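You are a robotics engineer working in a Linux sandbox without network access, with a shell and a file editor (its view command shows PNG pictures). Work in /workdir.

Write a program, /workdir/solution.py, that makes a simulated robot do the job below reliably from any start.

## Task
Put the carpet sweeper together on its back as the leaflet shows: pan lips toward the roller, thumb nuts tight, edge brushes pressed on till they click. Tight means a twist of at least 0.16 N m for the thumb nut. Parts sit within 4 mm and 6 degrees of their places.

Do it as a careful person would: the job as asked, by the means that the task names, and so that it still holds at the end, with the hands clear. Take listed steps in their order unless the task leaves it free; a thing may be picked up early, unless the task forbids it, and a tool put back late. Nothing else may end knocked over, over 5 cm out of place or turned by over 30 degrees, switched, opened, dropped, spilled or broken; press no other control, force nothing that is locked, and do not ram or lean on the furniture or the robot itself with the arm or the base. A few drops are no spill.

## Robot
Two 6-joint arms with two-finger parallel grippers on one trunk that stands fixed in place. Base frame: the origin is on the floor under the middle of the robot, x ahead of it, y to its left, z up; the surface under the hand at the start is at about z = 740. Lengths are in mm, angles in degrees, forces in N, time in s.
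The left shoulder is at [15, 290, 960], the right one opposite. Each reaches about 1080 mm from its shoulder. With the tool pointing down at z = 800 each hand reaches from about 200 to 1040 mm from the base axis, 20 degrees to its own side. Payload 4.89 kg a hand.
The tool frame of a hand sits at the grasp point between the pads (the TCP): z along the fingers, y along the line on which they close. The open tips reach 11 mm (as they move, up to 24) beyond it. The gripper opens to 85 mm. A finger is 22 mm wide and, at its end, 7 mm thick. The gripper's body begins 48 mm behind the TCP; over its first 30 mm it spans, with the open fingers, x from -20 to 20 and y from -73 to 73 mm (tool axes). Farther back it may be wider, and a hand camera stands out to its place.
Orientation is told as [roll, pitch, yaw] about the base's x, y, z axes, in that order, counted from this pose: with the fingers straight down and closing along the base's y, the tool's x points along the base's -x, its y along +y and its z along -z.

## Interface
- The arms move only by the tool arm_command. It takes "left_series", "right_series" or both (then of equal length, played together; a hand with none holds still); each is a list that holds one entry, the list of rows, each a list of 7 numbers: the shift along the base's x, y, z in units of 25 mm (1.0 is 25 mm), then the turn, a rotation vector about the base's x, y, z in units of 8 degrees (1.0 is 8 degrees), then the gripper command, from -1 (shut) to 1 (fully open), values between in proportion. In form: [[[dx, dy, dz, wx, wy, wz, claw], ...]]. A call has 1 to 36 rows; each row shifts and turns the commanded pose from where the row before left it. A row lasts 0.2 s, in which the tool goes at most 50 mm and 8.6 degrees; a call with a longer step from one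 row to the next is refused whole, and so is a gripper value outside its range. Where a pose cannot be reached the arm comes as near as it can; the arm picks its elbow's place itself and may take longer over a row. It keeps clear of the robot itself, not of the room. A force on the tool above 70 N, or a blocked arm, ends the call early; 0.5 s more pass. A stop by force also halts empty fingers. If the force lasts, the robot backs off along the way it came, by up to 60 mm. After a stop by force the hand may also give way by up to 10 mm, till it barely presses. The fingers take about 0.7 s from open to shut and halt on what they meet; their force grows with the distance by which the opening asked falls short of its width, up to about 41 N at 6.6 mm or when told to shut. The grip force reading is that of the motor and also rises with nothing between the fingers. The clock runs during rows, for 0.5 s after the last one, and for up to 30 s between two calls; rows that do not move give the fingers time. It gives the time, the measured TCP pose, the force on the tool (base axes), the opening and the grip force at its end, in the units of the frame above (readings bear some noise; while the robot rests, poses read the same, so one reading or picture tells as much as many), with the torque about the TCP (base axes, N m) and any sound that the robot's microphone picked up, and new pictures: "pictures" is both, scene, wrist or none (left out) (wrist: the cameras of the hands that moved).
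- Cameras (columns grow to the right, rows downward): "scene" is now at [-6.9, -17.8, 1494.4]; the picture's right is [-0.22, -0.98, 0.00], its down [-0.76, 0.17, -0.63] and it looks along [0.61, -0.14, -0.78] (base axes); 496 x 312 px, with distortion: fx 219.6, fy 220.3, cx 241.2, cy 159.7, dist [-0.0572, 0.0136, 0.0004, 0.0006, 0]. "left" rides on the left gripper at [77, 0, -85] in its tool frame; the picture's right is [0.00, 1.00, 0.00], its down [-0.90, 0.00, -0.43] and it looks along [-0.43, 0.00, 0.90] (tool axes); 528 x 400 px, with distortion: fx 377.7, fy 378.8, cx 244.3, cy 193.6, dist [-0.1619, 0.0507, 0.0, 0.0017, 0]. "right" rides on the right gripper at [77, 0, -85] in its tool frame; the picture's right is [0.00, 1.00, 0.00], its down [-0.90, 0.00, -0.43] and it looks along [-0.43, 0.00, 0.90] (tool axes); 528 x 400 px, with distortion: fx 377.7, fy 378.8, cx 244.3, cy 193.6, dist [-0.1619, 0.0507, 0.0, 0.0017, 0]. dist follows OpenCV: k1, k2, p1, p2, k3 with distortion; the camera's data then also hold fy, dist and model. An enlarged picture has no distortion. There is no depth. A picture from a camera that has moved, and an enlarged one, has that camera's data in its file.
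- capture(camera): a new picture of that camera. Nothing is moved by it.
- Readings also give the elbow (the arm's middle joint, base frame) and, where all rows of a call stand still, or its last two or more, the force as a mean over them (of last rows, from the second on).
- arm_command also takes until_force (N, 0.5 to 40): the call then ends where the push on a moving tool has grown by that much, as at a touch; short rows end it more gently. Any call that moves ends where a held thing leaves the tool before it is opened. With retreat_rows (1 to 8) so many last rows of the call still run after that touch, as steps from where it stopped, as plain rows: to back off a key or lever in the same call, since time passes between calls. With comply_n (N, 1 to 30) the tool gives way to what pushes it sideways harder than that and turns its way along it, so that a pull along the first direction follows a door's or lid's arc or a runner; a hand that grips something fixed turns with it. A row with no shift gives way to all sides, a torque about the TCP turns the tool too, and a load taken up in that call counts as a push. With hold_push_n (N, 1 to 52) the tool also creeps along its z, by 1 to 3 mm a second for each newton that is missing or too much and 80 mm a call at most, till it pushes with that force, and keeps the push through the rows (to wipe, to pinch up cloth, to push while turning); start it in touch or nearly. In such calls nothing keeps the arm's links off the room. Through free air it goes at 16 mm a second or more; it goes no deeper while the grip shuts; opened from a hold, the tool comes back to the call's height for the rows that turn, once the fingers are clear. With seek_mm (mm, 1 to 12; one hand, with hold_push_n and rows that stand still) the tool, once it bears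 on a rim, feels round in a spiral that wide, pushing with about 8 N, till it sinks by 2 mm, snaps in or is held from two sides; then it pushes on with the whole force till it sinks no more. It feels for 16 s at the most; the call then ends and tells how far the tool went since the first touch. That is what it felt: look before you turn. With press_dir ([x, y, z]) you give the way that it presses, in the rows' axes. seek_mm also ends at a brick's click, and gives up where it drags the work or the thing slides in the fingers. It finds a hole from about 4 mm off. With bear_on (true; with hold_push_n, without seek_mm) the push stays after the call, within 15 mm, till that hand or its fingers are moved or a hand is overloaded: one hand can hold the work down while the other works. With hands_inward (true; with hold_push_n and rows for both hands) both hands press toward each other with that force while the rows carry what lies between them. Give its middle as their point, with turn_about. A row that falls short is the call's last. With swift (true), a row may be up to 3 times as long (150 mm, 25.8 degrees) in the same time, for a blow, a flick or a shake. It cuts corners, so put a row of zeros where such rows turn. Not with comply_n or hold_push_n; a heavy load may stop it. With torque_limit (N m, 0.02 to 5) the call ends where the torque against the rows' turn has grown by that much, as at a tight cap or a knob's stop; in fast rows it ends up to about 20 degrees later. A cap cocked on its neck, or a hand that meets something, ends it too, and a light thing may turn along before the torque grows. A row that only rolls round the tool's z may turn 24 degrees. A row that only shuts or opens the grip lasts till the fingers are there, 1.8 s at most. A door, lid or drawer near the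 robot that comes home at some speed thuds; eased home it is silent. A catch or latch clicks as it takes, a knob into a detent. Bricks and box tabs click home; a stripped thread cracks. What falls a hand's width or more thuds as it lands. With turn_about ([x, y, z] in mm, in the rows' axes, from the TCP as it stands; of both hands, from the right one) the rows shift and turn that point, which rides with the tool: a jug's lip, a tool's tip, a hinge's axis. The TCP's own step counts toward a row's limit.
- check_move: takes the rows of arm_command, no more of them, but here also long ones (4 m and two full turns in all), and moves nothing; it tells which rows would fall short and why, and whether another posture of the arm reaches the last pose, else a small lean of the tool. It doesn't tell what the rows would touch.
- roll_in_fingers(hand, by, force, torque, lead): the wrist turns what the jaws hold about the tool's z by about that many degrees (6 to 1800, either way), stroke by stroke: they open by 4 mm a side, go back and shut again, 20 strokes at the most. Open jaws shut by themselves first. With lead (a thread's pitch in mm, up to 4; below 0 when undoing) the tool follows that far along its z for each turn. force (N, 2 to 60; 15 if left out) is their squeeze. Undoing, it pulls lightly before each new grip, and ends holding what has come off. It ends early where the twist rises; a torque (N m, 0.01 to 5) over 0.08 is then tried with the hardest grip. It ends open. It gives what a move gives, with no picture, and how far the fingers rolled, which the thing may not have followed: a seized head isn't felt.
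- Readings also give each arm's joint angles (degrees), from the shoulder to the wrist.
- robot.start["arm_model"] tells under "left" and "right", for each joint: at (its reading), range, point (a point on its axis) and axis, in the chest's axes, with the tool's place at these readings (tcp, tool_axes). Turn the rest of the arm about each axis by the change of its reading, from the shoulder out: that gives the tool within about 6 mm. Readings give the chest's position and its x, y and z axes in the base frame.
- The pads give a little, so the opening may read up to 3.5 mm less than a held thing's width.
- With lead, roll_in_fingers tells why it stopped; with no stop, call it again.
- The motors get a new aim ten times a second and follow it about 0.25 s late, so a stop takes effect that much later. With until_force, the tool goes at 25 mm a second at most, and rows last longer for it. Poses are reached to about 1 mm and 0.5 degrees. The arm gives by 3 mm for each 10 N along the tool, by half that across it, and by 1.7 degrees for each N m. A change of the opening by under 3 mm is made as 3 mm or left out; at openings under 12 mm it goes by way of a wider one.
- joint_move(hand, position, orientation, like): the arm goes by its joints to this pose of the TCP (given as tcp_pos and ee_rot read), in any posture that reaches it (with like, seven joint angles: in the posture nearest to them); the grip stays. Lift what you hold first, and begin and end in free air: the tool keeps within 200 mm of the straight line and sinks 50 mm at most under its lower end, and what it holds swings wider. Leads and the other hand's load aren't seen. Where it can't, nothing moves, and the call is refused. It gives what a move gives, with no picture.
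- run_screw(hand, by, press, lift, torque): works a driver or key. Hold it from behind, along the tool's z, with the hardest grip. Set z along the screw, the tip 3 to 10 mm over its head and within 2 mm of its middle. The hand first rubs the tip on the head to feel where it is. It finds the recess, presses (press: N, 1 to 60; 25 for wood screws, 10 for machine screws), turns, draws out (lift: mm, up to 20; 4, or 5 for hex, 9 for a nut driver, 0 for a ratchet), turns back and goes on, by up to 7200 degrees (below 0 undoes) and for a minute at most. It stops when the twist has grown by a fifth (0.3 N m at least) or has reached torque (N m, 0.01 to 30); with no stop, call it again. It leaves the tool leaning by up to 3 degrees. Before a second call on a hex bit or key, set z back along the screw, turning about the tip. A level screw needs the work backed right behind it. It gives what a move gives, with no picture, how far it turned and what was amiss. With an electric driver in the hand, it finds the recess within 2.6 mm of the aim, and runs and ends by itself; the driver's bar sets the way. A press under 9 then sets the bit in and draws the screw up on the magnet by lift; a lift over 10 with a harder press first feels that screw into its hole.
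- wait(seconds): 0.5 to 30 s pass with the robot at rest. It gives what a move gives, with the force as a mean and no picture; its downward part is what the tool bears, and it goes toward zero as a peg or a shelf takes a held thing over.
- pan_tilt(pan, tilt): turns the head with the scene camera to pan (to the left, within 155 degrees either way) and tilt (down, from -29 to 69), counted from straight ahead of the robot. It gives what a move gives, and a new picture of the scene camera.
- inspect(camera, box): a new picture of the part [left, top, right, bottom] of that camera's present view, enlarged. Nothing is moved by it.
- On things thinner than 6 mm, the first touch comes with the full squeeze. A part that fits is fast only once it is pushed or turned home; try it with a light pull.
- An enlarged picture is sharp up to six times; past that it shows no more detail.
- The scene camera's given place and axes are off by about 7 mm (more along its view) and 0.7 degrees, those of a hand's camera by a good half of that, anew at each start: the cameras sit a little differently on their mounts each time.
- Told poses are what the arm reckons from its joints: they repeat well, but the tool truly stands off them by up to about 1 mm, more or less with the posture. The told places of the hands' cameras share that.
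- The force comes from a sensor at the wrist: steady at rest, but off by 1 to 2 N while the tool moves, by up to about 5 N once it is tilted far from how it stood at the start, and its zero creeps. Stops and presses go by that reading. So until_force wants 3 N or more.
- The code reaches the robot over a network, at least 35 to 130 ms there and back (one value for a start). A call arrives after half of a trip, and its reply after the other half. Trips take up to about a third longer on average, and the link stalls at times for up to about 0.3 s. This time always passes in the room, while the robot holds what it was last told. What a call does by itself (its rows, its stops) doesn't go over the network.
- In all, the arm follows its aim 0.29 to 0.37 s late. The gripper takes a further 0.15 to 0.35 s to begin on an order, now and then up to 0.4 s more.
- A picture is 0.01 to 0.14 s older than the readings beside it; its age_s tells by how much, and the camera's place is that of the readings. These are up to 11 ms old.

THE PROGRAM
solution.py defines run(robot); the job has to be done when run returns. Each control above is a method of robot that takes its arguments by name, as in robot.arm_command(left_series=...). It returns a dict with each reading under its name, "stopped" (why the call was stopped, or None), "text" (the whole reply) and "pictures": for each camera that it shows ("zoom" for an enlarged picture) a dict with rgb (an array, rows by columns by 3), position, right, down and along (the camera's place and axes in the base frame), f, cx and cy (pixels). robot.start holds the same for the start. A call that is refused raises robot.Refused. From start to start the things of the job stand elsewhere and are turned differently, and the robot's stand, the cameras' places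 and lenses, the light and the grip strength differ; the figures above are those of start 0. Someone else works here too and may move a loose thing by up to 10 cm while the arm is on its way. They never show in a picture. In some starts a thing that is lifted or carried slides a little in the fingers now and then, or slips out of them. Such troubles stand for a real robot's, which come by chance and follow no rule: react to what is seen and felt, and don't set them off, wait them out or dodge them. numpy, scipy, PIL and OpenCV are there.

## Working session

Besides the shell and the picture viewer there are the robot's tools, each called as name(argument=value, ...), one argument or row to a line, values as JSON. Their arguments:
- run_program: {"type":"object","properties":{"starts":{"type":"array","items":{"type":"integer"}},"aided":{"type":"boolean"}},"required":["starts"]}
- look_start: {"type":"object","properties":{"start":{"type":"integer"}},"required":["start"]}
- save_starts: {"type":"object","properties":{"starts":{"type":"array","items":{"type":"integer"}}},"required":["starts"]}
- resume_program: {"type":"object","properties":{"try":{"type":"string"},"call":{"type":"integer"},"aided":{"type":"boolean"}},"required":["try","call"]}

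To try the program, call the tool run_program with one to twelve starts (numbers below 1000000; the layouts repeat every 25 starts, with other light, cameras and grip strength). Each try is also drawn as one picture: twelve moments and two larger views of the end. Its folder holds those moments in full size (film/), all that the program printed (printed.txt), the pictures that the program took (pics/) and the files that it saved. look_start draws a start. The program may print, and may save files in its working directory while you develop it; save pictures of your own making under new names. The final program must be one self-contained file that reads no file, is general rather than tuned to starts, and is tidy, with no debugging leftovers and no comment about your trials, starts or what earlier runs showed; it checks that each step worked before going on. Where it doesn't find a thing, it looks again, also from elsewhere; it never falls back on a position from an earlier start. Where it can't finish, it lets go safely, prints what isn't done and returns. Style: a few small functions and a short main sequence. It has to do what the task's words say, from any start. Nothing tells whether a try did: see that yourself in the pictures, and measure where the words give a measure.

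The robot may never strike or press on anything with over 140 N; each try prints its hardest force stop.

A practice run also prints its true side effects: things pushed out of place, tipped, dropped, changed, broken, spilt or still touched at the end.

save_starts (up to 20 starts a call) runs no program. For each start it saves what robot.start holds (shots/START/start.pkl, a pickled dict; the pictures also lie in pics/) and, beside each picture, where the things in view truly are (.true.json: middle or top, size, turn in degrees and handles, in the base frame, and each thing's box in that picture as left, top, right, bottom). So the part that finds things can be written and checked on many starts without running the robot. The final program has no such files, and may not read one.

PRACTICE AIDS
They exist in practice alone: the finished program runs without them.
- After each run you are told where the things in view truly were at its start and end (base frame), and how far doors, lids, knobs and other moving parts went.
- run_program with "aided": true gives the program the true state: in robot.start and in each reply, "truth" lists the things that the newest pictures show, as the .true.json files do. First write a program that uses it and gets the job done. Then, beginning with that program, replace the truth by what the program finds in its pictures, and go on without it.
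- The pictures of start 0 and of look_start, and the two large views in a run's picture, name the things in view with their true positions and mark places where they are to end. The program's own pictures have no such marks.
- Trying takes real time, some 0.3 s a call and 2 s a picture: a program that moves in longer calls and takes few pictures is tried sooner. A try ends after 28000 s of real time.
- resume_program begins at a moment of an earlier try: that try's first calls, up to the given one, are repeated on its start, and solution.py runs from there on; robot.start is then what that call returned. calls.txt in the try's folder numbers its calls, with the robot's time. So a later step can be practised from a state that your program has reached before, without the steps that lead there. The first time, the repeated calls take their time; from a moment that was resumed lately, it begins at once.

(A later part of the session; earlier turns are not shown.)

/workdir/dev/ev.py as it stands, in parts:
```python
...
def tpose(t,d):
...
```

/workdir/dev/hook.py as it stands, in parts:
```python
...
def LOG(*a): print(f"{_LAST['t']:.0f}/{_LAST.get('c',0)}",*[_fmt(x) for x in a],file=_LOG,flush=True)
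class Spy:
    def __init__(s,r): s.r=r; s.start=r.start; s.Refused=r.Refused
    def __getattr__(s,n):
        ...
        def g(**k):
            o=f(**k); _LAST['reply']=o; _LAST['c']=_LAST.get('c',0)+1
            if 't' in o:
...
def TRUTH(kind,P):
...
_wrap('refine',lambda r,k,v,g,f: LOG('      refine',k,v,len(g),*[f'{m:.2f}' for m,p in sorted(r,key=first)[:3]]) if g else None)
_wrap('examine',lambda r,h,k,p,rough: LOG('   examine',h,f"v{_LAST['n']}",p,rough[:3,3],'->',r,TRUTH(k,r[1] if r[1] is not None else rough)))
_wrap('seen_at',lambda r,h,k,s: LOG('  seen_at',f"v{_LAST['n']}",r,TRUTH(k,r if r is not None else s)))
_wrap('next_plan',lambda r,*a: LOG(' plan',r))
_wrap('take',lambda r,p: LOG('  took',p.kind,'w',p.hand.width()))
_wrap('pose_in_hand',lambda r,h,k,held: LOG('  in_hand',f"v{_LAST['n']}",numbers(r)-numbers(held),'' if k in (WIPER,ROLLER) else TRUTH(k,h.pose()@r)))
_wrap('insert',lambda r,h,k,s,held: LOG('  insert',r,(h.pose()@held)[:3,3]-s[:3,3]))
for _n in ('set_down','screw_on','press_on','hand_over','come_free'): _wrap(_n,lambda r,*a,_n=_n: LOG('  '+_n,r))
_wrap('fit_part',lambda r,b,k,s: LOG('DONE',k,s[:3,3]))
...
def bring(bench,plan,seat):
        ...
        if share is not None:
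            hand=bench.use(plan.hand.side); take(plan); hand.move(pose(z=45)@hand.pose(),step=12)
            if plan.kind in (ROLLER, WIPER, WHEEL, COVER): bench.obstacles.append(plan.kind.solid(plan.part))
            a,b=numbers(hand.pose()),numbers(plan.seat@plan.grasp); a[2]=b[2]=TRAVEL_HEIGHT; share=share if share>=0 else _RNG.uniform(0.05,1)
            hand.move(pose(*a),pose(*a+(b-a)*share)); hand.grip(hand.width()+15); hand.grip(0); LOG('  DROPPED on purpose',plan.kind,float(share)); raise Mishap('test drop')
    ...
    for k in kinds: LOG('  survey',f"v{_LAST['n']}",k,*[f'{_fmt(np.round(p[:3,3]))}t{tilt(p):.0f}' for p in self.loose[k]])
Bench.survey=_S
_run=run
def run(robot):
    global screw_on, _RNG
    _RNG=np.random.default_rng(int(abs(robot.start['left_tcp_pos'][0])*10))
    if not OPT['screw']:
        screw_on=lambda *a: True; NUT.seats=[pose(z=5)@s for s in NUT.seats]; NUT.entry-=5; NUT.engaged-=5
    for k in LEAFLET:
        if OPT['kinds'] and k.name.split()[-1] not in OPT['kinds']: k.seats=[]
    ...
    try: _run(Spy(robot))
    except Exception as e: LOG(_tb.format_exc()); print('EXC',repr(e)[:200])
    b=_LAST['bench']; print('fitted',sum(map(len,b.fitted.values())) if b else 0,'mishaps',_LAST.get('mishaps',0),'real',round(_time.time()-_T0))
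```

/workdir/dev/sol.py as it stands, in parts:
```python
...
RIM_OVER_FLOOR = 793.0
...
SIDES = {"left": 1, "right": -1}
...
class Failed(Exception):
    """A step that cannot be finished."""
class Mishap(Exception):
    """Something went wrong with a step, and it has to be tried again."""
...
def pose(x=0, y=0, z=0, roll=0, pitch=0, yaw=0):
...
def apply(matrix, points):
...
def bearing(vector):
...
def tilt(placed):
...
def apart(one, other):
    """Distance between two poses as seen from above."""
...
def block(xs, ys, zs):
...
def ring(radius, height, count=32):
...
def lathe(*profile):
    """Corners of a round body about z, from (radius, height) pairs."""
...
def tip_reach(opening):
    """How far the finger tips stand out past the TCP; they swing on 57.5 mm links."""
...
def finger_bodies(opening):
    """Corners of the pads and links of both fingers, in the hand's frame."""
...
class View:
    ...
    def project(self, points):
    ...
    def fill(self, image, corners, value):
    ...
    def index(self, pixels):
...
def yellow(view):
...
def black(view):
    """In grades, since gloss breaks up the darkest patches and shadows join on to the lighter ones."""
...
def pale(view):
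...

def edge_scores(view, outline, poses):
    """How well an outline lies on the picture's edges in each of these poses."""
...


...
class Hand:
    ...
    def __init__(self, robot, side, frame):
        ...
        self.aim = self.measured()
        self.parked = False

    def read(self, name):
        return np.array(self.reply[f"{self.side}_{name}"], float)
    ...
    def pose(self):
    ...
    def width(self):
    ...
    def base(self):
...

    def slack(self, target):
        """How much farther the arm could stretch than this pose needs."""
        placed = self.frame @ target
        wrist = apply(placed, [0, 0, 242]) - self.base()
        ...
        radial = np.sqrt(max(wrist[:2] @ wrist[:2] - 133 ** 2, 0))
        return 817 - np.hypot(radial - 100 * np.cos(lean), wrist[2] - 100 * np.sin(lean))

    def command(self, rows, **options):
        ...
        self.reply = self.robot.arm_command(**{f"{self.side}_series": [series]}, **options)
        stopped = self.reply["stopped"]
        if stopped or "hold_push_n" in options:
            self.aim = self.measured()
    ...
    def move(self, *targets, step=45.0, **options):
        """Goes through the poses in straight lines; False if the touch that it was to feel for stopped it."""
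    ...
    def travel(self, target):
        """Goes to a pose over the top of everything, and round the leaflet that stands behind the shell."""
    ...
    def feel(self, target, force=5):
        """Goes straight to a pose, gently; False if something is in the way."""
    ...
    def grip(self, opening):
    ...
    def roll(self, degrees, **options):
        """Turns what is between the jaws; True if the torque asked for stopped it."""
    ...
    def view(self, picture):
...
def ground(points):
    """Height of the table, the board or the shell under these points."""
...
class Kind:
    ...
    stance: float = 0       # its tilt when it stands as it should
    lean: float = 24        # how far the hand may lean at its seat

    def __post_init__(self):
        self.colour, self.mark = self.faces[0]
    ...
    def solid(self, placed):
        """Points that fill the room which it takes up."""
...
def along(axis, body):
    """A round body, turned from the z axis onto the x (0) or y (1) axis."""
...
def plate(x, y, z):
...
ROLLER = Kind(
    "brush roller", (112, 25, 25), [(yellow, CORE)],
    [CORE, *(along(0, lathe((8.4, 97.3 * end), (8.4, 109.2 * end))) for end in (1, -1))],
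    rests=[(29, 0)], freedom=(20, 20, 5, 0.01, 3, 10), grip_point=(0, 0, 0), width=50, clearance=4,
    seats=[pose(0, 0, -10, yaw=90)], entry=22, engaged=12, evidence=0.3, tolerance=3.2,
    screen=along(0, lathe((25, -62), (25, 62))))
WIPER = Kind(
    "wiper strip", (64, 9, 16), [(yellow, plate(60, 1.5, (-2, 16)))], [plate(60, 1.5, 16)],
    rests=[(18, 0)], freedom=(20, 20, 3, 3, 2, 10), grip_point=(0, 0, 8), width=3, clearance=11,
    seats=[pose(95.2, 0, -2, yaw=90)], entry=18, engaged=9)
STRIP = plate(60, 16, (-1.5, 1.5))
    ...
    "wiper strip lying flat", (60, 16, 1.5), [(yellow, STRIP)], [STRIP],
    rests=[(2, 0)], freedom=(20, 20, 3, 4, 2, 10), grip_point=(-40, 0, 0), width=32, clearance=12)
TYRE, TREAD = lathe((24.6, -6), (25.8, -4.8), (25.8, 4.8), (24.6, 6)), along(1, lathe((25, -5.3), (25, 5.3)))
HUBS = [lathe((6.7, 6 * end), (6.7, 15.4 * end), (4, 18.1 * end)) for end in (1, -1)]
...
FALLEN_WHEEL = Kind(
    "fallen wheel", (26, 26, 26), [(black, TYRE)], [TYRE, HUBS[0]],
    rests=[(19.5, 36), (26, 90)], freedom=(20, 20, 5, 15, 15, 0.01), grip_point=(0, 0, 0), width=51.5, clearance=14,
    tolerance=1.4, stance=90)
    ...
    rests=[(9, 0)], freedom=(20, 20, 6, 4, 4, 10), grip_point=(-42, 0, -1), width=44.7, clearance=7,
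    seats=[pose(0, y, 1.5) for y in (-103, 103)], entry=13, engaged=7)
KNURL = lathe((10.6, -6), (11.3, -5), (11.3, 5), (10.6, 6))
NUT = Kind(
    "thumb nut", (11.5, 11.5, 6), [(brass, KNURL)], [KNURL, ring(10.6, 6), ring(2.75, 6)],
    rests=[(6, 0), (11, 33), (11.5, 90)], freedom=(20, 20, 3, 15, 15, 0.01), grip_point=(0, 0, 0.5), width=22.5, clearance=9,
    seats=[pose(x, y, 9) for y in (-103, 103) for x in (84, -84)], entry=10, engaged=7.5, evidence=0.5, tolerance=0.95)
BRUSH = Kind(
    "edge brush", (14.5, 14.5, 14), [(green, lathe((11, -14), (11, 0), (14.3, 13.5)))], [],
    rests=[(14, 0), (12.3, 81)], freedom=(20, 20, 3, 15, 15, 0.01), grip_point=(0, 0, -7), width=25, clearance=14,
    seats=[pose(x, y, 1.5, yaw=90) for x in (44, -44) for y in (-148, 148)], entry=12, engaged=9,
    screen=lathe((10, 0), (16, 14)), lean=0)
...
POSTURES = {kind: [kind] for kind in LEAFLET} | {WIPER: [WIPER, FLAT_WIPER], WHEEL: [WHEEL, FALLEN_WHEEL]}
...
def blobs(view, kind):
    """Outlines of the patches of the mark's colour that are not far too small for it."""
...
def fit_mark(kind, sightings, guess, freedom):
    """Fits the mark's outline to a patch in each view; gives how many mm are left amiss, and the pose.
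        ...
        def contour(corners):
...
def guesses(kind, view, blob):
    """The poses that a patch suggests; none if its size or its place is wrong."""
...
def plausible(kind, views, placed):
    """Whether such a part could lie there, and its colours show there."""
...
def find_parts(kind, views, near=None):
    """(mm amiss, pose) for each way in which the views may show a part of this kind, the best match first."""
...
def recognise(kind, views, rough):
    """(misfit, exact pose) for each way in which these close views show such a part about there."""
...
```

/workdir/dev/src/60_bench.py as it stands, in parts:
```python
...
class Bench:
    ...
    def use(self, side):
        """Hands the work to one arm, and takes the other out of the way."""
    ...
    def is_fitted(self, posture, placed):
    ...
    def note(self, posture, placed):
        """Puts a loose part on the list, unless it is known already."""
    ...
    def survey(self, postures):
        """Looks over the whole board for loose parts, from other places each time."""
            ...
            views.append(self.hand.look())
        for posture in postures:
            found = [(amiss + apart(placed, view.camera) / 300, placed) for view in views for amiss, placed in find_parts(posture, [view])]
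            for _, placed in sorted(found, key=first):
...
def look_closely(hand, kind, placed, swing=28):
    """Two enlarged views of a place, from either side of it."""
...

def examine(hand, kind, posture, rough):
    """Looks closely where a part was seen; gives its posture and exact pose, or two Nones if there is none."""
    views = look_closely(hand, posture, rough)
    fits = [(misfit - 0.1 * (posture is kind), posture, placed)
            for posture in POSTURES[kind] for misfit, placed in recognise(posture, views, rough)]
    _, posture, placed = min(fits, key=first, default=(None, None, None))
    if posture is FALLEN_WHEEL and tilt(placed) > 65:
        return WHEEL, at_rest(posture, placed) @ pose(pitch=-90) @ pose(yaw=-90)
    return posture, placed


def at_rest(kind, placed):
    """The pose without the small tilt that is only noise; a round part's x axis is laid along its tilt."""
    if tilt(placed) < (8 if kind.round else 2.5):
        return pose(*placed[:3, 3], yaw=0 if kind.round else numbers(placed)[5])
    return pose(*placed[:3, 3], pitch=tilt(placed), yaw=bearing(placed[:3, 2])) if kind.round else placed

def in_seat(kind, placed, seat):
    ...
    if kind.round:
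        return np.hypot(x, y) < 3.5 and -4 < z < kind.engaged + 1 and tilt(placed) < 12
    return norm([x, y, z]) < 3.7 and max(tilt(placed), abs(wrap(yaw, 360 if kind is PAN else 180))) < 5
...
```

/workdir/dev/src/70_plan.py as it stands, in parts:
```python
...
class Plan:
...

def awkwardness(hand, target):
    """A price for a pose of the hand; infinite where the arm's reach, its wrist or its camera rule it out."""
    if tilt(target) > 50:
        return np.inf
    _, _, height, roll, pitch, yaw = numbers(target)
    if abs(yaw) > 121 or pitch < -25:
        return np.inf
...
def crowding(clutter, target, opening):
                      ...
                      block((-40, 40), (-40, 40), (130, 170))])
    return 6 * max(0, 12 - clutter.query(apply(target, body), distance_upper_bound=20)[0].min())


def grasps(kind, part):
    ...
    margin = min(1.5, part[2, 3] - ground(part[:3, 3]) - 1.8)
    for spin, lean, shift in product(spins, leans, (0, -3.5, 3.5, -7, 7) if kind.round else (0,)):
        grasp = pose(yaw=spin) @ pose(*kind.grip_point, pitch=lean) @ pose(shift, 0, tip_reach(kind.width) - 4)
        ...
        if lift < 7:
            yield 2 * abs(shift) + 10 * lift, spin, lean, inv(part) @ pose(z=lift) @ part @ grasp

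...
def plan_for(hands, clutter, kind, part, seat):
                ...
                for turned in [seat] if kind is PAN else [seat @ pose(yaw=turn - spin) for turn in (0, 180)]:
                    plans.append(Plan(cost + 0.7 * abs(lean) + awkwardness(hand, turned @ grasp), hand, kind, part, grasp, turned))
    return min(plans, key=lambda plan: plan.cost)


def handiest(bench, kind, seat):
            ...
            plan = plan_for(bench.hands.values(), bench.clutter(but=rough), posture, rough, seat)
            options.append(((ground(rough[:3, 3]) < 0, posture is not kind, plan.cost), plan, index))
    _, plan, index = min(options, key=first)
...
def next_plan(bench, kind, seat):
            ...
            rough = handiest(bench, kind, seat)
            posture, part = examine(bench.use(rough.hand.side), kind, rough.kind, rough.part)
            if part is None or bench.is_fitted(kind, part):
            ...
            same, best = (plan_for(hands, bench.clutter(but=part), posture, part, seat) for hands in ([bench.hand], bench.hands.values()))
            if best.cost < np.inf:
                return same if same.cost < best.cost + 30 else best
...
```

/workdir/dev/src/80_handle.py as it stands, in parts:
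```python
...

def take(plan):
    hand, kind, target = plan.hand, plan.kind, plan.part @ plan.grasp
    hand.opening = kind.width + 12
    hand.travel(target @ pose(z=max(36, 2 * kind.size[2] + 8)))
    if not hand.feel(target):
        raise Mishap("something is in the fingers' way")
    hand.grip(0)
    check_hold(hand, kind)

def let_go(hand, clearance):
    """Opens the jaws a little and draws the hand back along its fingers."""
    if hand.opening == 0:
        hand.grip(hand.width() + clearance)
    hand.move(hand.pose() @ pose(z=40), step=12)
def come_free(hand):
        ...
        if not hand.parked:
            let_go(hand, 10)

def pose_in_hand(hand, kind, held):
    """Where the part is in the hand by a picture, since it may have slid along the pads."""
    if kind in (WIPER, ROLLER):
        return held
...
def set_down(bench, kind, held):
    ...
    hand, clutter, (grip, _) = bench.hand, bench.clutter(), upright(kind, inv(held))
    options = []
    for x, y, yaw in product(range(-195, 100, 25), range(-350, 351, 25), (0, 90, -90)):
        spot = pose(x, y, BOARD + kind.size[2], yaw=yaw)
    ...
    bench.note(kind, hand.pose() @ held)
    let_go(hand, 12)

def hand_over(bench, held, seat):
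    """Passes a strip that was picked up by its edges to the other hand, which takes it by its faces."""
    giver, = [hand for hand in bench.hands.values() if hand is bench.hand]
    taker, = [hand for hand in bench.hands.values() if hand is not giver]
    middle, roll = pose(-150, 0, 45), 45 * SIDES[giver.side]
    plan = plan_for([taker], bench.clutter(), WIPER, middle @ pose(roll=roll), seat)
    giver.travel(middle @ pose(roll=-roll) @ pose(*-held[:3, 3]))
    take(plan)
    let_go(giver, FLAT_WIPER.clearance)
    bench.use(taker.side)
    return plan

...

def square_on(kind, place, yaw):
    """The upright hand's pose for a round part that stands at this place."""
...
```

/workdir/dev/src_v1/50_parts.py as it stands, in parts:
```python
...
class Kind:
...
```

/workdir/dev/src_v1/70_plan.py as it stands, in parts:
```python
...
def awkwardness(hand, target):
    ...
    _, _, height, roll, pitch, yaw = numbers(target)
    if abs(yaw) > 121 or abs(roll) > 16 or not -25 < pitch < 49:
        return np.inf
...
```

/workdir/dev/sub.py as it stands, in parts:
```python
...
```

```bash
cd /workdir/dev && python3 - <<'EOF'
from ev import *
ims=[]
for run,ns in (('015_start13',range(157,163)),('015_start2',range(177,183))):
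    for n in ns:
        v=vw(run,n)
        W=[(tpose(t,v.d),t['tilt']) for t in v.d['truth'] if t['name']=='sweeper wheel' and tpose(t,v.d)[1,3]<220]
        if not W: continue
        P,tl=W[0]; px=v.project(P[:3,3]).astype(int); print(run,n,P[:3,3],tl,px)
        x0,y0=np.clip(px-[66,50],0,v.size-[132,100])
        ims+= [v.rgb[y0:y0+100,x0:x0+132], np.dstack([black(v)*80*v.clear]*3).astype(np.uint8)[y0:y0+100,x0:x0+132]]
        for b in blobs(v,FALLEN_WHEEL):
            if norm(b.mean(0)-px)<30:
                r=[fit_mark(FALLEN_WHEEL,[(v,b)],g,FALLEN_WHEEL.freedom) for g in guesses(FALLEN_WHEEL,v,b)]
                if r: a,Q=min(r,key=first); print('    ',len(r),round(a,2),Q[:3,3],round(tilt(Q)),plausible(FALLEN_WHEEL,[v],Q))
mont(ims[:16],cols=4,scale=0.6)
EOF
```

```text
015_start13 157 [  0.6 160.4 -22.4] 58 [636  65]
015_start13 158 [  0.6 160.4 -22.4] 58 [523 239]
015_start13 159 [  0.6 160.4 -22.4] 58 [345 242]
     12 1.43 [  4.9 161.8 -28.4] 72 False
     12 1.43 [  4.9 161.8 -28.4] 72 False
015_start13 160 [  0.1 160.7 -24. ] 58 [321 127]
     12 0.58 [  1.5 161.5 -29.2] 45 False
     12 0.58 [  1.5 161.5 -29.2] 45 False
     12 1.68 [  24.2  160.4 -115.4] 97 False
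015_start13 161 [  0.1 160.7 -24. ] 58 [123 245]
     12 1.37 [ 14.8 154.  -41.7] 52 False
     12 1.54 [ 18.7 151.9 -47.6] 53 False
015_start13 162 [  0.1 160.7 -24. ] 58 [24 59]
     12 0.93 [  1.5 149.3 -39.9] 41 False
     12 1.04 [  1.2 152.  -36.2] 45 False
015_start2 177 [  6.1 171.2 -21.8] 90 [893 151]
015_start2 178 [  6.1 171.2 -21.8] 90 [667 305]
015_start2 179 [  6.1 171.2 -21.8] 90 [505 310]
     24 2.45 [ 75.6 230.1 -87.3] 40 False
     24 2.03 [  96.5  249.8 -110.2] 37 False
015_start2 180 [  6.1 171.9 -21. ] 90 [535 234]
     24 1.41 [  57.9  242.  -102.2] 33 False
     24 1.41 [  57.9  242.  -102.2] 33 False
015_start2 181 [  6.1 171.9 -21. ] 90 [314 327]
015_start2 182 [  6.1 171.9 -21. ] 90 [255 159]
     12 0.35 [  8.4 172.  -27.1] 49 False
     12 0.35 [  8.4 172.  -27.1] 49 False
```

View /workdir/dev/v.png

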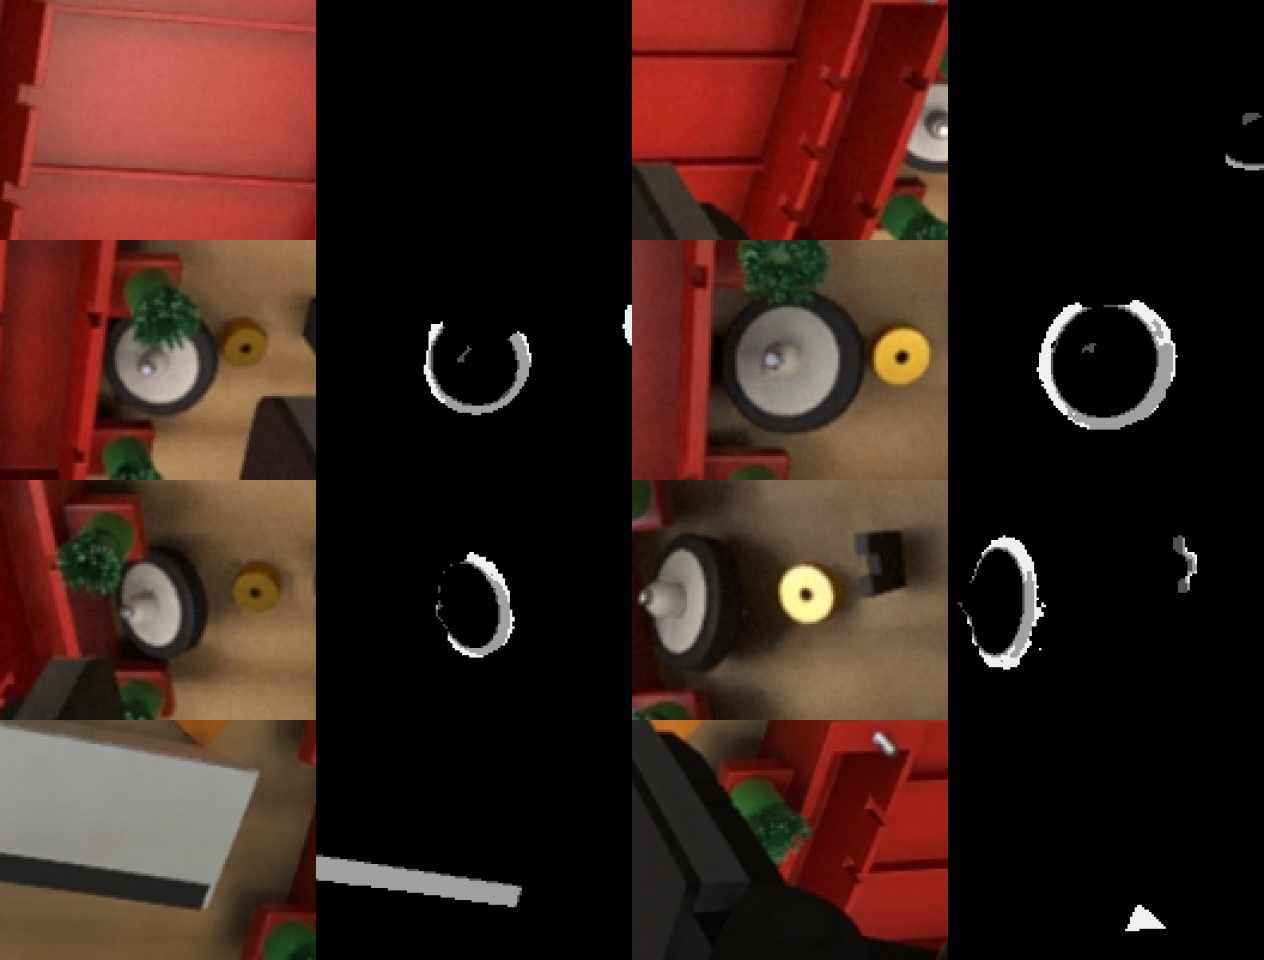

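```bash
cd /workdir/dev && python3 - <<'EOF'
from sub import sub
sub('20','''def brass(view):''','''def orange(view):
    return yellow(view) & (view.redness > 0.2)


def brass(view):''')
sub('50','[(yellow, plate(60, 1.5, (-2, 16)))]','[(orange, plate(60, 1.5, (-2, 16)))]')
sub('50','[(yellow, STRIP)]','[(orange, STRIP)]')
sub('50','[(black, TYRE)], [TYRE, HUBS[0]],','[(pale, ring(19.5, 6))], [TYRE, ring(19.5, 6)],')
sub('50','''    return [contour[:, 0] for contour in cv2.findContours(mask, cv2.RETR_EXTERNAL, cv2.CHAIN_APPROX_NONE)[0]]''',
'''    found, nesting = cv2.findContours(mask, cv2.RETR_CCOMP, cv2.CHAIN_APPROX_NONE)
    return [contour[:, 0] for i, contour in enumerate(found) if nesting[0, i, 3] < 0]''')
sub('50','    if kind in (NUT, FALLEN_WHEEL):','    if kind is NUT:')
EOF
cat src/*.py > sol.py; cat > t12.py <<'EOF'
from ev import *
ims=[]
for run,ns in (('015_start13',range(159,163)),('015_start2',range(180,183))):
    for n in ns:
        v=vw(run,n)
        W=[(tpose(t,v.d),t['tilt']) for t in v.d['truth'] if t['name']=='sweeper wheel' and tpose(t,v.d)[1,3]<220]
        if not W: continue
        P,tl=W[0]; px=v.project(P[:3,3]).astype(int); print(run,n,P[:3,3],tl,px)
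        x0,y0=np.clip(px-[66,50],0,v.size-[132,100])
        ims+= [v.rgb[y0:y0+100,x0:x0+132], np.dstack([pale(v)*250*v.clear]*3).astype(np.uint8)[y0:y0+100,x0:x0+132]]
        F=find_parts(FALLEN_WHEEL,[v]); L=[]
        for a,Q in F:
            if all(apart(Q,o)>21 for o in L): L.append(Q); print('    ',round(a,2),Q[:3,3],round(tilt(Q)))
mont(ims[:16],cols=4,scale=0.5)
EOF
python3 t12.py
```

```text
015_start13 159 [  0.6 160.4 -22.4] 58 [345 242]
     0.6 [ -4.6 357.4 -22.5] 89
     0.78 [ 82.6 357.1 -21.4] 88
     0.99 [ -0.1 159.8 -22.5] 24
015_start13 160 [  0.1 160.7 -24. ] 58 [321 127]
     0.94 [64.4 19.3 47.7] 120
015_start13 161 [  0.1 160.7 -24. ] 58 [123 245]
015_start13 162 [  0.1 160.7 -24. ] 58 [24 59]
015_start2 180 [  6.1 171.9 -21. ] 90 [535 234]
     0.45 [ 51.8 -21.2  22.2] 36
     0.95 [ 85.2  -8.8 -13.3] 41
015_start2 181 [  6.1 171.9 -21. ] 90 [314 327]
     1.35 [ 9.9 19.8 42.3] 34
015_start2 182 [  6.1 171.9 -21. ] 90 [255 159]
     0.84 [50.2 31.7 43.2] 51
     0.87 [166.7  77.9 -33.1] 95
```

View /workdir/dev/v.png

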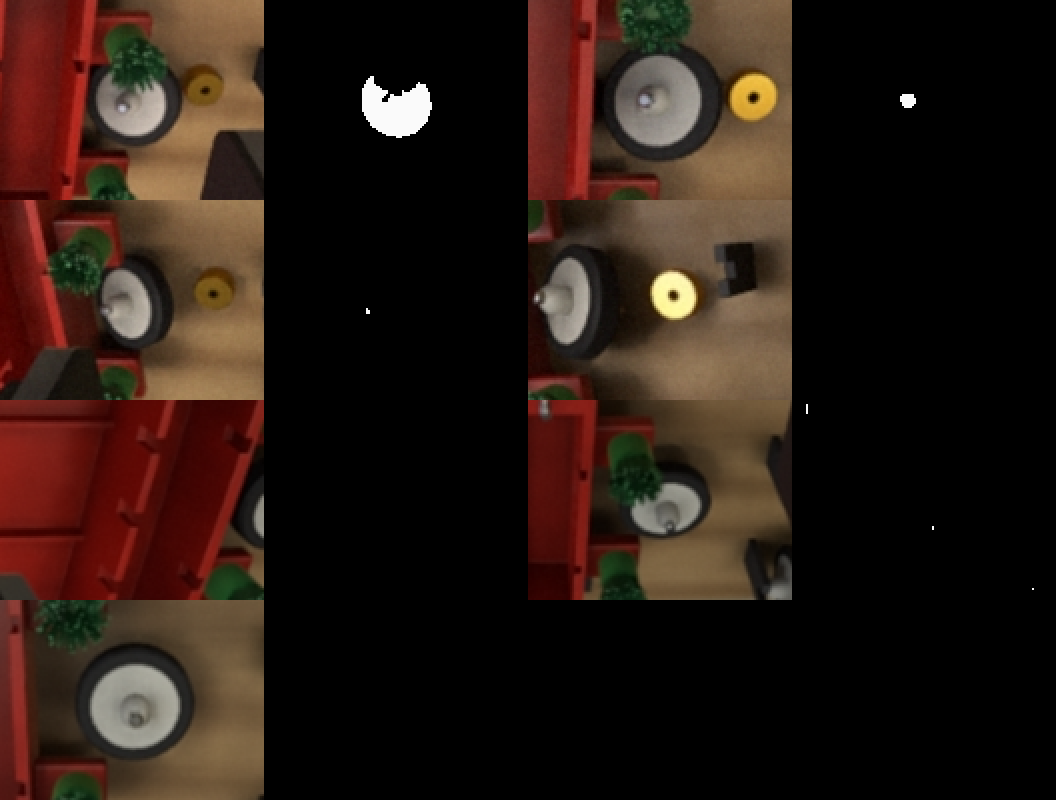

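```bash
cd /workdir/dev && grep -h "survey" ../runs/015_start{2,13,15}/log.txt | grep "v20 " | sed 's/  */ /g' | cut -c1-200; python3 - <<'EOF'
from ev import *
np.set_printoptions(precision=2)
for run,ns in (('015_start13',range(159,163)),('015_start2',range(181,183))):
    for n in ns:
        v=vw(run,n)
        P=[tpose(t,v.d) for t in v.d['truth'] if t['name']=='sweeper wheel' and tpose(t,v.d)[1,3]<220][0]
        i=v.index(v.project(ring(11,6)+P[:3,3]))
        print(run,n,v.d['side'],v.d['wood'],*[np.percentile(a[i],[10,50,90]) for a in (v.redness,v.blueness,v.lightness)])
EOF
```

```text
74/43 survey v20 edge brush [-245 -123 -37]t80 [-226 -272 -40]t4 [-153 12 -31]t3 [-161 -121 -31]t1
74/43 survey v20 dust pan [-12 -270 -26]t2 [167 -327 -34]t4 [-117 -466 -34]t4
74/43 survey v20 brush roller [-107 -295 -14]t2
74/43 survey v20 wiper strip [-188 -300 -31]t1
74/43 survey v20 wheel [-10 359 -17]t3 [-11 259 -15]t2 [74 259 -15]t1 [74 359 -15]t1 [-126 -249 -17]t12
74/43 survey v20 axle cover [-180 312 -39]t1 [-97 311 -39]t3
74/43 survey v20 thumb nut [-239 9 -42]t33 [-237 108 -42]t33 [-168 116 -38]t3 [-233 356 -42]t36 [-96 -247 -33]t25
79/43 survey v20 edge brush [-221 -173 -31]t1 [-182 -6 -31]t2 [40 -247 -31]t2 [-129 -142 -31]t1 [66 -246 -47]t98
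79/43 survey v20 dust pan [-16 -300 -27]t1 [167 -299 -34]t4 [-118 -442 -35]t43
79/43 survey v20 brush roller [-105 -296 -14]t2
79/43 survey v20 wiper strip [-187 -301 -29]t1
79/43 survey v20 wheel [-12 260 -16]t2 [-11 361 -17]t3 [72 260 -15]t1 [73 360 -16]t1
79/43 survey v20 axle cover [-180 311 -39]t2 [-99 310 -37]t3
79/43 survey v20 thumb nut [-214 175 -33]t23 [-171 150 -33]t35 [-1 204 -38]t3 [-213 127 -33]t25 [-95 -266 -33]t31 [-97 -245 -30]t15
76/43 survey v20 edge brush [-246 -13 -36]t76 [-144 8 -31]t6 [-209 -96 -31]t3 [-157 -94 -31]t5
76/43 survey v20 dust pan [-16 -299 -26]t3 [177 -335 -35]t7 [-121 -469 -34]t28
76/43 survey v20 brush roller [-105 -295 -14]t3
76/43 survey v20 wiper strip [-186 -301 -30]t2
76/43 survey v20 wheel [-11 260 -16]t1 [-11 360 -17]t2 [73 259 -14]t1 [72 359 -13]t0 [-131 -244 -7]t5 [56 318 -13]t12
76/43 survey v20 axle cover [-180 311 -38]t1 [-99 311 -37]t2
76/43 survey v20 thumb nut [-234 179 -42]t32 [-235 323 -42]t35 [-234 88 -43]t35 [76 199 -38]t3
015_start13 159 right [165.67 128.28  89.35] [-0.25 -0.19 -0.16] [0.25 0.3  0.33] [-0.53  0.25  0.37]
015_start13 160 left [154.02 121.42  92.91] [-0.21 -0.2  -0.15] [0.21 0.22 0.25] [-0.3   0.15  0.27]
015_start13 161 left [154.02 121.42  92.91] [-0.2  -0.19 -0.14] [0.18 0.2  0.21] [-0.23  0.17  0.35]
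015_start13 162 left [154.02 121.42  92.91] [-0.2  -0.19 -0.16] [0.18 0.2  0.23] [-1.09  0.04  0.29]
015_start2 181 left [117.16  94.7   71.19] [-0.26 -0.21 -0.19] [0.16 0.21 0.23] [0.07 0.35 0.42]
015_start2 182 left [117.16  94.7   71.19] [-0.21 -0.21 -0.2 ] [0.19 0.22 0.22] [0.41 0.51 0.54]
```

```bash
cd /workdir/dev && python3 - <<'EOF'
from sub import sub
sub('20','''def edge_scores(''','''def cream(view):
    return (abs(view.redness + 0.2) < 0.12) & (abs(view.blueness - 0.3) < 0.2) & (view.lightness > -0.45)


def edge_scores(''')
sub('50','[(pale, ring(19.5, 6))]','[(cream, ring(19.5, 6))]')
sub('50','''    lean: float = 24        # how far the hand may lean at its seat
''','''    lean: float = 24        # how far the hand may lean at its seat
    shifts: tuple = (0,)    # how far along x from the grip point it may be taken
''')
sub('50','screen=along(0, lathe((25, -62), (25, 62))))','screen=along(0, lathe((25, -62), (25, 62))), shifts=(0, -30, 30))')
sub('50','entry=18, engaged=9)','entry=18, engaged=9, shifts=(0, -25, 25, -45, 45))')
sub('50','width=32, clearance=12)','width=32, clearance=12, shifts=(0, -12, 20, 40))')
sub('50','entry=13, engaged=7)','entry=13, engaged=7, shifts=(0, -18, -36))')
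sub('50','evidence=0.5, tolerance=0.95)','evidence=0.5, tolerance=0.95,\n    shifts=(0, -3.5, 3.5, -7, 7))')
sub('50','lean=0)','lean=0, shifts=(0, -3.5, 3.5, -7, 7))')
sub('50','width=25, clearance=14','width=26, clearance=10')

sub('30','''        self.parked = False

    def read''','''        self.parked = self.clicked = False

    def read''')
sub('30','''        stopped = self.reply["stopped"]
''','''        self.clicked |= any(sound in self.reply["text"] for sound in ("snap", "click"))
        stopped = self.reply["stopped"]
''')
sub('30','''    def slack(self, target):
        """How much farther the arm could stretch than this pose needs."""
''','''    def forearm_end(self, target):
        """How far out and up from the arm's base the forearm ends, with the hand in this pose."""
''')
sub('30','''        return 817 - np.hypot(radial - 100 * np.cos(lean), wrist[2] - 100 * np.sin(lean))
''','''        return radial - 100 * np.cos(lean), wrist[2] - 100 * np.sin(lean)

    def slack(self, target):
        """How much farther the arm could stretch than this pose needs."""
        return 817 - np.hypot(*self.forearm_end(target))
''')

sub('60','''        for posture in postures:
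            found =''','''        for view, seat in product(views, self.fitted[postures[0]]):
            view.fill(view.clear, apply(seat, 1.15 * postures[0].mark), 0)
        for posture in postures:
            found =''')
s=open('src/60_bench.py').read()
a=s.index('def examine'); b=s.index('def at_rest')
s=s[:a]+'''def examine(hand, kind, posture, rough):
    """Looks closely where a part was seen; gives its exact pose in terms of each of its postures, if it is there."""
    views = look_closely(hand, posture, rough)
    fits = [(misfit - 0.15 * (posture is kind), posture, placed)
            for posture in POSTURES[kind] for misfit, placed in recognise(posture, views, rough)]
    if not fits:
        return []
    _, posture, placed = min(fits, key=first)
    if posture is FALLEN_WHEEL:
        return [at_rest(posture, placed) @ pose(pitch=-90) @ pose(yaw=-90), placed]
    if kind is WIPER:
        return [placed, min(placed @ pose(roll=90), placed @ pose(roll=-90), key=tilt)][::1 if posture is kind else -1]
    return [placed]


'''+s[b:]
s=s.replace("return np.hypot(x, y) < 3.5 and -4 < z < kind.engaged + 1 and tilt(placed) < 12","return np.hypot(x, y) < 6 and -4 < z < kind.engaged + 1 and tilt(placed) < 15")
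open('src/60_bench.py','w').write(s)

sub('70','''    if tilt(target) > 50:
''','''    if tilt(target) > 60 or hand.base()[2] + hand.forearm_end(target)[1] < RIM_OVER_FLOOR + 75:
''')
sub('70','pitch < -25:','not -25 < pitch < 49:')
sub('70','''    return 6 * max(0, 12 - clutter.query(apply(target, body), distance_upper_bound=20)[0].min())
''','''    room = clutter.query(apply(target, body), distance_upper_bound=20)[0]
    return 6 * max(0, 12 - room.min()) + 5 * np.maximum(0, 5 - room).sum()
''')
sub('70','(0, -3.5, 3.5, -7, 7) if kind.round else (0,)):','kind.shifts):')
sub('70','yield 2 * abs(shift) + 10','yield 22 * abs(shift) / kind.size[0] + 10')
sub('70','''                    plans.append(Plan(cost + 0.7 * abs(lean) + awkwardness(hand, turned @ grasp), hand, kind, part, grasp, turned))
''','''                    swing = abs(bearing((turned @ grasp)[:, 0]) - bearing((part @ grasp)[:, 0]))
                    direct = cost + 0.7 * abs(lean) + 0.02 * swing + awkwardness(hand, turned @ grasp)
                    plans.append(Plan(direct, hand, kind, part, grasp, turned))
''')
sub('70','''    options = []
    for posture in POSTURES[kind]:''','''    options, wanted = [], len(kind.seats) - len(bench.fitted[kind])
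    for posture in POSTURES[kind]:''')
sub('70','(ground(rough[:3, 3]) < 0, posture is not kind, plan.cost)','(ground(rough[:3, 3]) < 0 and apart(rough, seat) > 18, index >= wanted, plan.cost)')
s=open('src/70_plan.py').read()
a=s.index('            posture, part = examine'); b=s.index('            if best.cost < np.inf')
s=s[:a]+'''            poses = examine(bench.use(rough.hand.side), kind, rough.kind, rough.part)
            if not poses or bench.is_fitted(kind, poses[0]):
                continue
            if in_seat(kind, poses[0], seat):
                return None
            clutter = bench.clutter(but=poses[0])
            same, best = (cheapest(plan_for(hands, clutter, posture, part, seat) for posture, part in zip(POSTURES[kind], poses))
                          for hands in ([bench.hand], bench.hands.values()))
'''+s[b:]
s=s.replace('''    return min(plans, key=lambda plan: plan.cost)
''','''    return cheapest(plans)
''').replace('''def awkwardness(''','''def cheapest(plans):
    return min(plans, key=lambda plan: plan.cost)


def awkwardness(''')
open('src/70_plan.py','w').write(s)

sub('80','''    hand.travel(target @ pose(z=max(36, 2 * kind.size[2] + 8)))
    if not hand.feel(target):
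        raise Mishap("something is in the fingers' way")
''','''    before = target @ pose(z=36)
    hand.travel(pose(z=max(0, 50 - before[2, 3])) @ before)
    if not ((tilt(target) < 8 or hand.feel(before)) and hand.feel(target)):
        bench.obstacles.append(apply(hand.pose(), np.vstack(finger_bodies(hand.opening)[:2])))
        raise Mishap("something is in the fingers' way")
''')
sub('80','def take(plan):','def take(bench, plan):')
sub('80','''    plan = plan_for([taker], bench.clutter(), WIPER, middle @ pose(roll=roll), seat)
    giver.travel(middle @ pose(roll=-roll) @ pose(*-held[:3, 3]))
    take(plan)
''','''    giver.travel(middle @ pose(roll=-roll) @ pose(*-held[:3, 3]))
    fingers = cKDTree(apply(giver.pose(), block(np.r_[-24:25:4], np.r_[-50:51:5], np.r_[-45:50:5])))
    plan = plan_for([taker], fingers, WIPER, middle @ pose(roll=roll), seat)
    take(bench, plan)
''')
sub('80','''    giver, = [hand for hand in bench.hands.values() if hand is bench.hand]
    taker, = [hand for hand in bench.hands.values() if hand is not giver]
''','''    giver, taker = sorted(bench.hands.values(), key=lambda hand: hand is not bench.hand)
''')
sub('80','''    take(plan)
    hand.move(pose(z=45)''','''    take(bench, plan)
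    hand.move(pose(z=45)''')
sub('80','if kind in (WIPER, ROLLER):','if kind in (WIPER, ROLLER, BRUSH):')
sub('80','def let_go(hand, clearance):','def let_go(hand, clearance=10):')
sub('80','let_go(hand, 10)','let_go(hand)')
sub('80','let_go(hand, 12)','let_go(hand)')
sub('80','''    if hand.opening == 0:
        hand.grip(hand.width()''','''    if hand.opening == 0 and hand.width() > 1.5:
        hand.grip(hand.width()''')
s=open('src/80_handle.py').read()
a=s.index('def square_on'); b=s.index('def run(')
s=s[:a]+'''def touch(hand, x, y, top):
    """Sets the shut finger tips on what stands there; gives how far over that height they met it."""
    target = pose(x, y, top + tip_reach(0))
    hand.opening = 0
    hand.travel(pose(z=20) @ target)
    hand.feel(pose(z=-5) @ target)
    return hand.pose()[2, 3] - target[2, 3]


def screw_on(hand, nut, seat):
    """Runs the nut down its stud till it takes the full torque, and feels that it is down."""
    over = NUT.grip_point[2] + tip_reach(NUT.width) - 4
    lowest = seat[2, 3] + over + 1
    target = pose(*nut[:2, 3], max(nut[2, 3] + over, lowest))
    hand.opening = NUT.width + NUT.clearance
    hand.travel(pose(z=25) @ target)
    hand.feel(target)
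    for _ in range(5):
        if hand.roll(1800, force=15, torque=NUT_TORQUE, lead=THREAD_PITCH):
            let_go(hand)
            if abs(touch(hand, *seat[:2, 3], seat[2, 3] + NUT.size[2])) < 3.5:
                return
            break
        hand.move(pose(*nut[:2, 3], max(hand.pose()[2, 3], lowest)))
    raise Mishap("the nut is not tight on the cover")


def press_on(bench, seat):
    """One hand presses the brush down till it clicks; the other bears on the far cover, or the shell would tip."""
    holder, presser = sorted(bench.hands.values(), key=lambda hand: SIDES[hand.side] * seat[1, 3])
    touch(holder, 0, 116 * SIDES[holder.side], 3)
    holder.command([np.zeros(6)] * 6, hold_push_n=20, bear_on=True)
    touch(presser, *seat[:2, 3], seat[2, 3] + BRUSH.size[2])
    for force in (30, 44, 52):
        presser.command([np.zeros(6)] * 8, hold_push_n=force)
        if presser.clicked or holder.clicked:
            let_go(presser)
            let_go(holder)
            return
    raise Mishap("the brush did not click")


def secure(bench, kind, seat):
    """Sees that the part is in its seat, and fastens it if it needs that."""
    placed = seen_at(bench.hand, kind, seat)
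    if placed is None or not in_seat(kind, placed, seat):
        raise Mishap(f"the {kind.name} is not in its seat")
    if kind is NUT:
        screw_on(bench.hand, placed, seat)
    elif kind is BRUSH:
        press_on(bench, seat)
    bench.fitted[kind].append(seat)
    bench.obstacles.append(kind.solid(seat))


def fit_part(bench, kind, seat):
    for hand in bench.hands.values():
        hand.clicked = False
    for _ in range(12):
        try:
            plan = next_plan(bench, kind, seat)
            if plan is None or bring(bench, plan, seat):
                return secure(bench, kind, seat)
        except Mishap:
            if apart(bench.hand.pose(), seat) < 150 or kind is BRUSH:
                bench.note(kind, seat)
            for hand in bench.hands.values():
                come_free(hand)
            with suppress(Mishap):
                bench.survey(POSTURES[kind])
    raise Failed(f"a {kind.name} could not be fitted")


'''+s[b:]
open('src/80_handle.py','w').write(s)

h='hook.py'
sub(h,"TRUTH(k,r[1] if r[1] is not None else rough)","TRUTH(k,r[0] if r else rough)")
sub(h,"lambda r,p: LOG('  took'","lambda r,b,p: LOG('  took'")
sub(h,"take(plan); hand.move","take(bench,plan); hand.move")
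sub(h,"'' if k in (WIPER,ROLLER) else","'' if k in (WIPER,ROLLER,BRUSH) else")
sub(h,"'hand_over','come_free')","'hand_over','touch')")
sub(h,"_RNG.uniform(0.05,1)","_RNG.uniform(0,-share)")
sub(h,"            o=f(**k);","            if _LAST['t']>OPT.get('limit',9e9): raise Timeout()\n            o=f(**k);")
sub(h,"class Spy:","class Timeout(BaseException): pass\nclass Spy:")
sub(h,"    except Exception as e: LOG(_tb","    except Timeout: LOG('TIMEOUT'); print('TIMEOUT')\n    except Exception as e: LOG(_tb")
sub(h,"Bench.survey=_S","""Bench.survey=_S
_np=next_plan
def next_plan(bench,kind,seat):
    if OPT.get('negatives') and kind not in _LAST.setdefault('neg',[]):
        _LAST['neg'].append(kind)
        for rough in bench.loose[kind][len(kind.seats):]:
            LOG('NEGATIVE?'); examine(bench.use('left' if rough[1,3]>0 else 'right'),kind,kind,rough)
    return _np(bench,kind,seat)""")
EOF
cat > opt.py <<'EOF'
OPT.update(screw=False,go_on=True,negatives=True,limit=1500)
EOF
cd .. && dev/build.sh dev/hook.py dev/opt.py && cd dev && python3 smoke.py 2>&1 | cut -c1-200 && sed -i 's/pale(v)/cream(v)/' t12.py && python3 t12.py && python3 sv.py 015_start2 015_start13 014_start1 014_start42 | cut -c1-400
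```

```text
/workdir/dev/smoke.py:11: UserWarning: Gimbal lock detected. Setting third angle to zero since it is not possible to uniquely determine all angles.
  show(FALLEN_WHEEL,pose(0,200,-24.5,pitch=36,yaw=150),WHEEL.seats[0]); show(FLAT_WIPER,pose(-100,-220,-42.5,yaw=70),WIPER.seats[0]); show(WIPER,pose(-150,0,45,roll=45),WIPER.seats[0]); show(WIPER,pos
[ 630. -148.  793.    0.    0.  -15.] [ 549.5  108.8 1052.5    0.     0.     0. ] [ 508.3 -338.8 1065.7    0.     0.     0. ]
thumb nut -6.2 right (array([ 0. ,  0. , 20.7,  0. ,  0. ,  0. ]), array([-150. ,   20. ,  -17.3,    0. ,    0. ,    0. ]), np.float64(0.0), array([0., 0., 0., 0., 0., 0.])) True 0.23
thumb nut -0.1 right (array([-3.5,  0. , 20.7,  0. ,  0. ,  0. ]), array([-242.5,   20. ,  -26.3,    0. ,    0. ,    0. ]), np.float64(0.0), array([0., 0., 0., 0., 0., 0.])) True 0.04
thumb nut 1.7 right (array([ -4.2,   0. ,  20.3,   0. ,  12. , 180. ]), array([-243.2,   20. ,  -23. ,    0. ,  -23. ,   -0. ]), np.float64(0.0), array([   0.,    0.,    0.,    0.,    0., -180.])) Tru
thumb nut 228.0 left (array([-17.4,  -0. ,  11.4,   0. , -48. ,  -0. ]), array([-176.1,   30.7,  -15.6,   -0. ,   42. ,   70. ]), np.float64(24.000000000000007), array([ 0.,  0.,  0., -0., 24.,  0.]))
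thumb nut 167.8 right (array([-11. ,   0. ,  21.6,   0. , -12. ,   0. ]), array([-116. ,   20. ,  -16.4,    0. ,  -12. ,    0. ]), np.float64(0.0), array([0., 0., 0., 0., 0., 0.])) True 0.03
edge brush -0.7 right (array([ 0.,  0., 13.,  0.,  0.,  0.]), array([-180.,   20.,  -17.,    0.,    0.,    0.]), np.float64(0.0), array([0., 0., 0., 0., 0., 0.])) True 0.16
edge brush 179.7 right (array([-17.3,   0. ,   3. ,   0. ,  60. , 180. ]), array([-180.2,   20.1,  -14.4,    0. ,  -21. ,  -30. ]), np.float64(13.999999999999993), array([   0.,    0.,    0.,    0.,  
edge brush 238.6 left (array([-23. ,  -0. ,   5.9,   0. , -36. ,  -0. ]), array([-241. ,   22.3,  -17.4,    0. ,   45. ,   90. ]), np.float64(12.0), array([ 0.,  0.,  0., -0., 12., -0.])) False 0.03
fallen wheel 185.4 right (array([-16. ,   0. ,   5.2,   0. ,  72. , 180. ]), array([  8.6, 195.1, -10.9,   0. ,  36. , -30. ]), np.float64(0.0), array([   0.,    0.,    0., -180.,   90.,    0.])) Fals
wiper strip lying flat 127.6 right (array([-29.7,  -0. ,  26. ,   0. , -24. ,  -0. ]), array([-110.1, -247.9,  -16.5,    0. ,  -24. ,   70. ]), np.float64(3.552713678800501e-15), array([ 0.,  0.,  0.,
wiper strip 21.5 right (array([ 0. , -0. , 28.4,  0. ,  0. ,  0. ]), array([-150. ,  -20.1,   65.1,   45. ,    0. ,    0. ]), np.float64(0.0), array([0., 0., 0., 0., 0., 0.])) True 0.03
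wiper strip 24.8 right (array([ 0. ,  0. , 28.4,  0. ,  0. ,  0. ]), array([-150. ,   20.1,   65.1,  -45. ,    0. ,    0. ]), np.float64(0.0), array([0., 0., 0., 0., 0., 0.])) True 0.04
axle cover 13.5 right (array([-73.5,  -0. ,  24.1,   0. ,  12. ,   0. ]), array([-216.3,  102.8,  -18.4,    0. ,   12. ,   40. ]), np.float64(0.0), array([ 0.,  0.,  0.,  0.,  0., -0.])) True 0.01
015_start13 159 [  0.6 160.4 -22.4] 58 [345 242]
     0.6 [ -4.6 357.4 -22.5] 89
     0.78 [ 82.6 357.1 -21.4] 88
     0.9 [ -0.2 159.8 -22.4] 26
015_start13 160 [  0.1 160.7 -24. ] 58 [321 127]
     0.17 [  0.1 160.9 -22.1] 37
     0.68 [105.7  45.  -20.3] 44
     0.73 [105.8 -55.  -21.8] 44
     1.26 [51.5 19.3 47.9] 58
     1.39 [ 91.3 377.1 -41.8] 27
015_start13 161 [  0.1 160.7 -24. ] 58 [123 245]
     0.29 [ -0.4 161.5 -22. ] 33
     0.53 [52.7 35.8 21.8] 35
     0.7 [ 90.6   3.9 -17.7] 33
     0.81 [74.9 31.3 32. ] 90
015_start13 162 [  0.1 160.7 -24. ] 58 [24 59]
     0.81 [  0.1 162.3 -20.4] 98
015_start2 180 [  6.1 171.9 -21. ] 90 [535 234]
     0.39 [ 135.7 -375.   -30.8] 47
     0.44 [ 118.4 -357.8  -14.3] 109
     0.73 [ 54.4 -20.8  23.2] 28
     1.11 [ 81.5 110.8  21.4] 46
     1.24 [ 90.3 -10.5   1.4] 116
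015_start2 181 [  6.1 171.9 -21. ] 90 [314 327]
     0.65 [  3.5 172.9  -7. ] 93
     0.66 [ -0.4 358.6 -21.4] 88
     1.07 [47.7  2.  25.7] 82
     1.18 [-241.2  -75.1  -44.6] 101
     1.37 [28.2 24.5 48.8] 94
015_start2 182 [  6.1 171.9 -21. ] 90 [255 159]
     0.4 [  9.4 172.8 -19.4] 38
     0.96 [ 83.6 357.  -26.5] 96
     0.98 [ -6.3 356.3 -25.3] 96
start2 | dust pan +[(-117, -466,  -34)] | sweeper wheel +[(-126, -249,  -17)] | thumb nut +[( -96, -247,  -33)] | fw +[( -67, -367,  -37), ( 67, -34,  26), ( 149, -175,  -12), ( 91,   4, -20), ( 98, -20,  41), ( -57, -243,   31), (  0, 261, -26), ( -36, -268,    6), (141, -50,  24), ( -4, 350, -20), ( 83, 351, -20)]
start13 | dust pan +[(-118, -442,  -35)] | thumb nut +[( -95, -266,  -33), ( -97, -245,  -30)] | edge brush +[(-182,   -6,  -31), (  40, -247,  -31), (  66, -246,  -47)] | fw +[( 69, -32,  24), ( 92,   5, -20), (66, 79, 38), ( -2, 258, -24), (151,   0,  -0), (171,  12, -11), (108, 338,  -5), (121, 356, -21), ( 82, 322,   9), (117, 126,  -6)]
start1 | dust pan +[( 131, -320,  -30), (-125, -454,  -34)] | thumb nut +[( -96, -247,  -33)] | fw +[( -12, -300,   -2), ( 69, -32,  24), ( 92,   4, -21), ( -4, 255, -21), ( 79, 348, -16)]
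start42 | dust pan +[(-120, -442,  -35)] | thumb nut +[( -95, -249,  -33)] | fw +[( 68, -32,  26), ( -14, -294,   -4), ( 92,   4, -19), (  55, -314,   -8), (172,  38, -26), ( -2, 257, -24), (112,  26, -31), ( -7, 349, -20), ( 88, 366, -26), (67, 75, 41), (46, 60, 46), ( 72, 279,  15), (108, 308,  -7)]
dust pan 8 mean [ 1.9 -0.  -3.3] max [6.3 1.4 8.1]
brush roller 4 mean [ 1.9 -0.8 -1.5] max [3.2 1.6 2.8]
wiper strip 4 mean [ 0.2 -1.  -4.2] max [1.1 1.6 6.4]
sweeper wheel 16 mean [-0.5 -0.8 -2.2] max [2.7 2.3 4.5]
axle cover 8 mean [ 2.6  0.7 -5.5] max [3.5 2.  7.3]
thumb nut 16 mean [-0.3 -0.1  2.7] max [2.4 2.6 6.3]
edge brush 8 mean [-0.2 -0.1  0. ] max [1.6 1.2 3.4]
16.916332721710205
```

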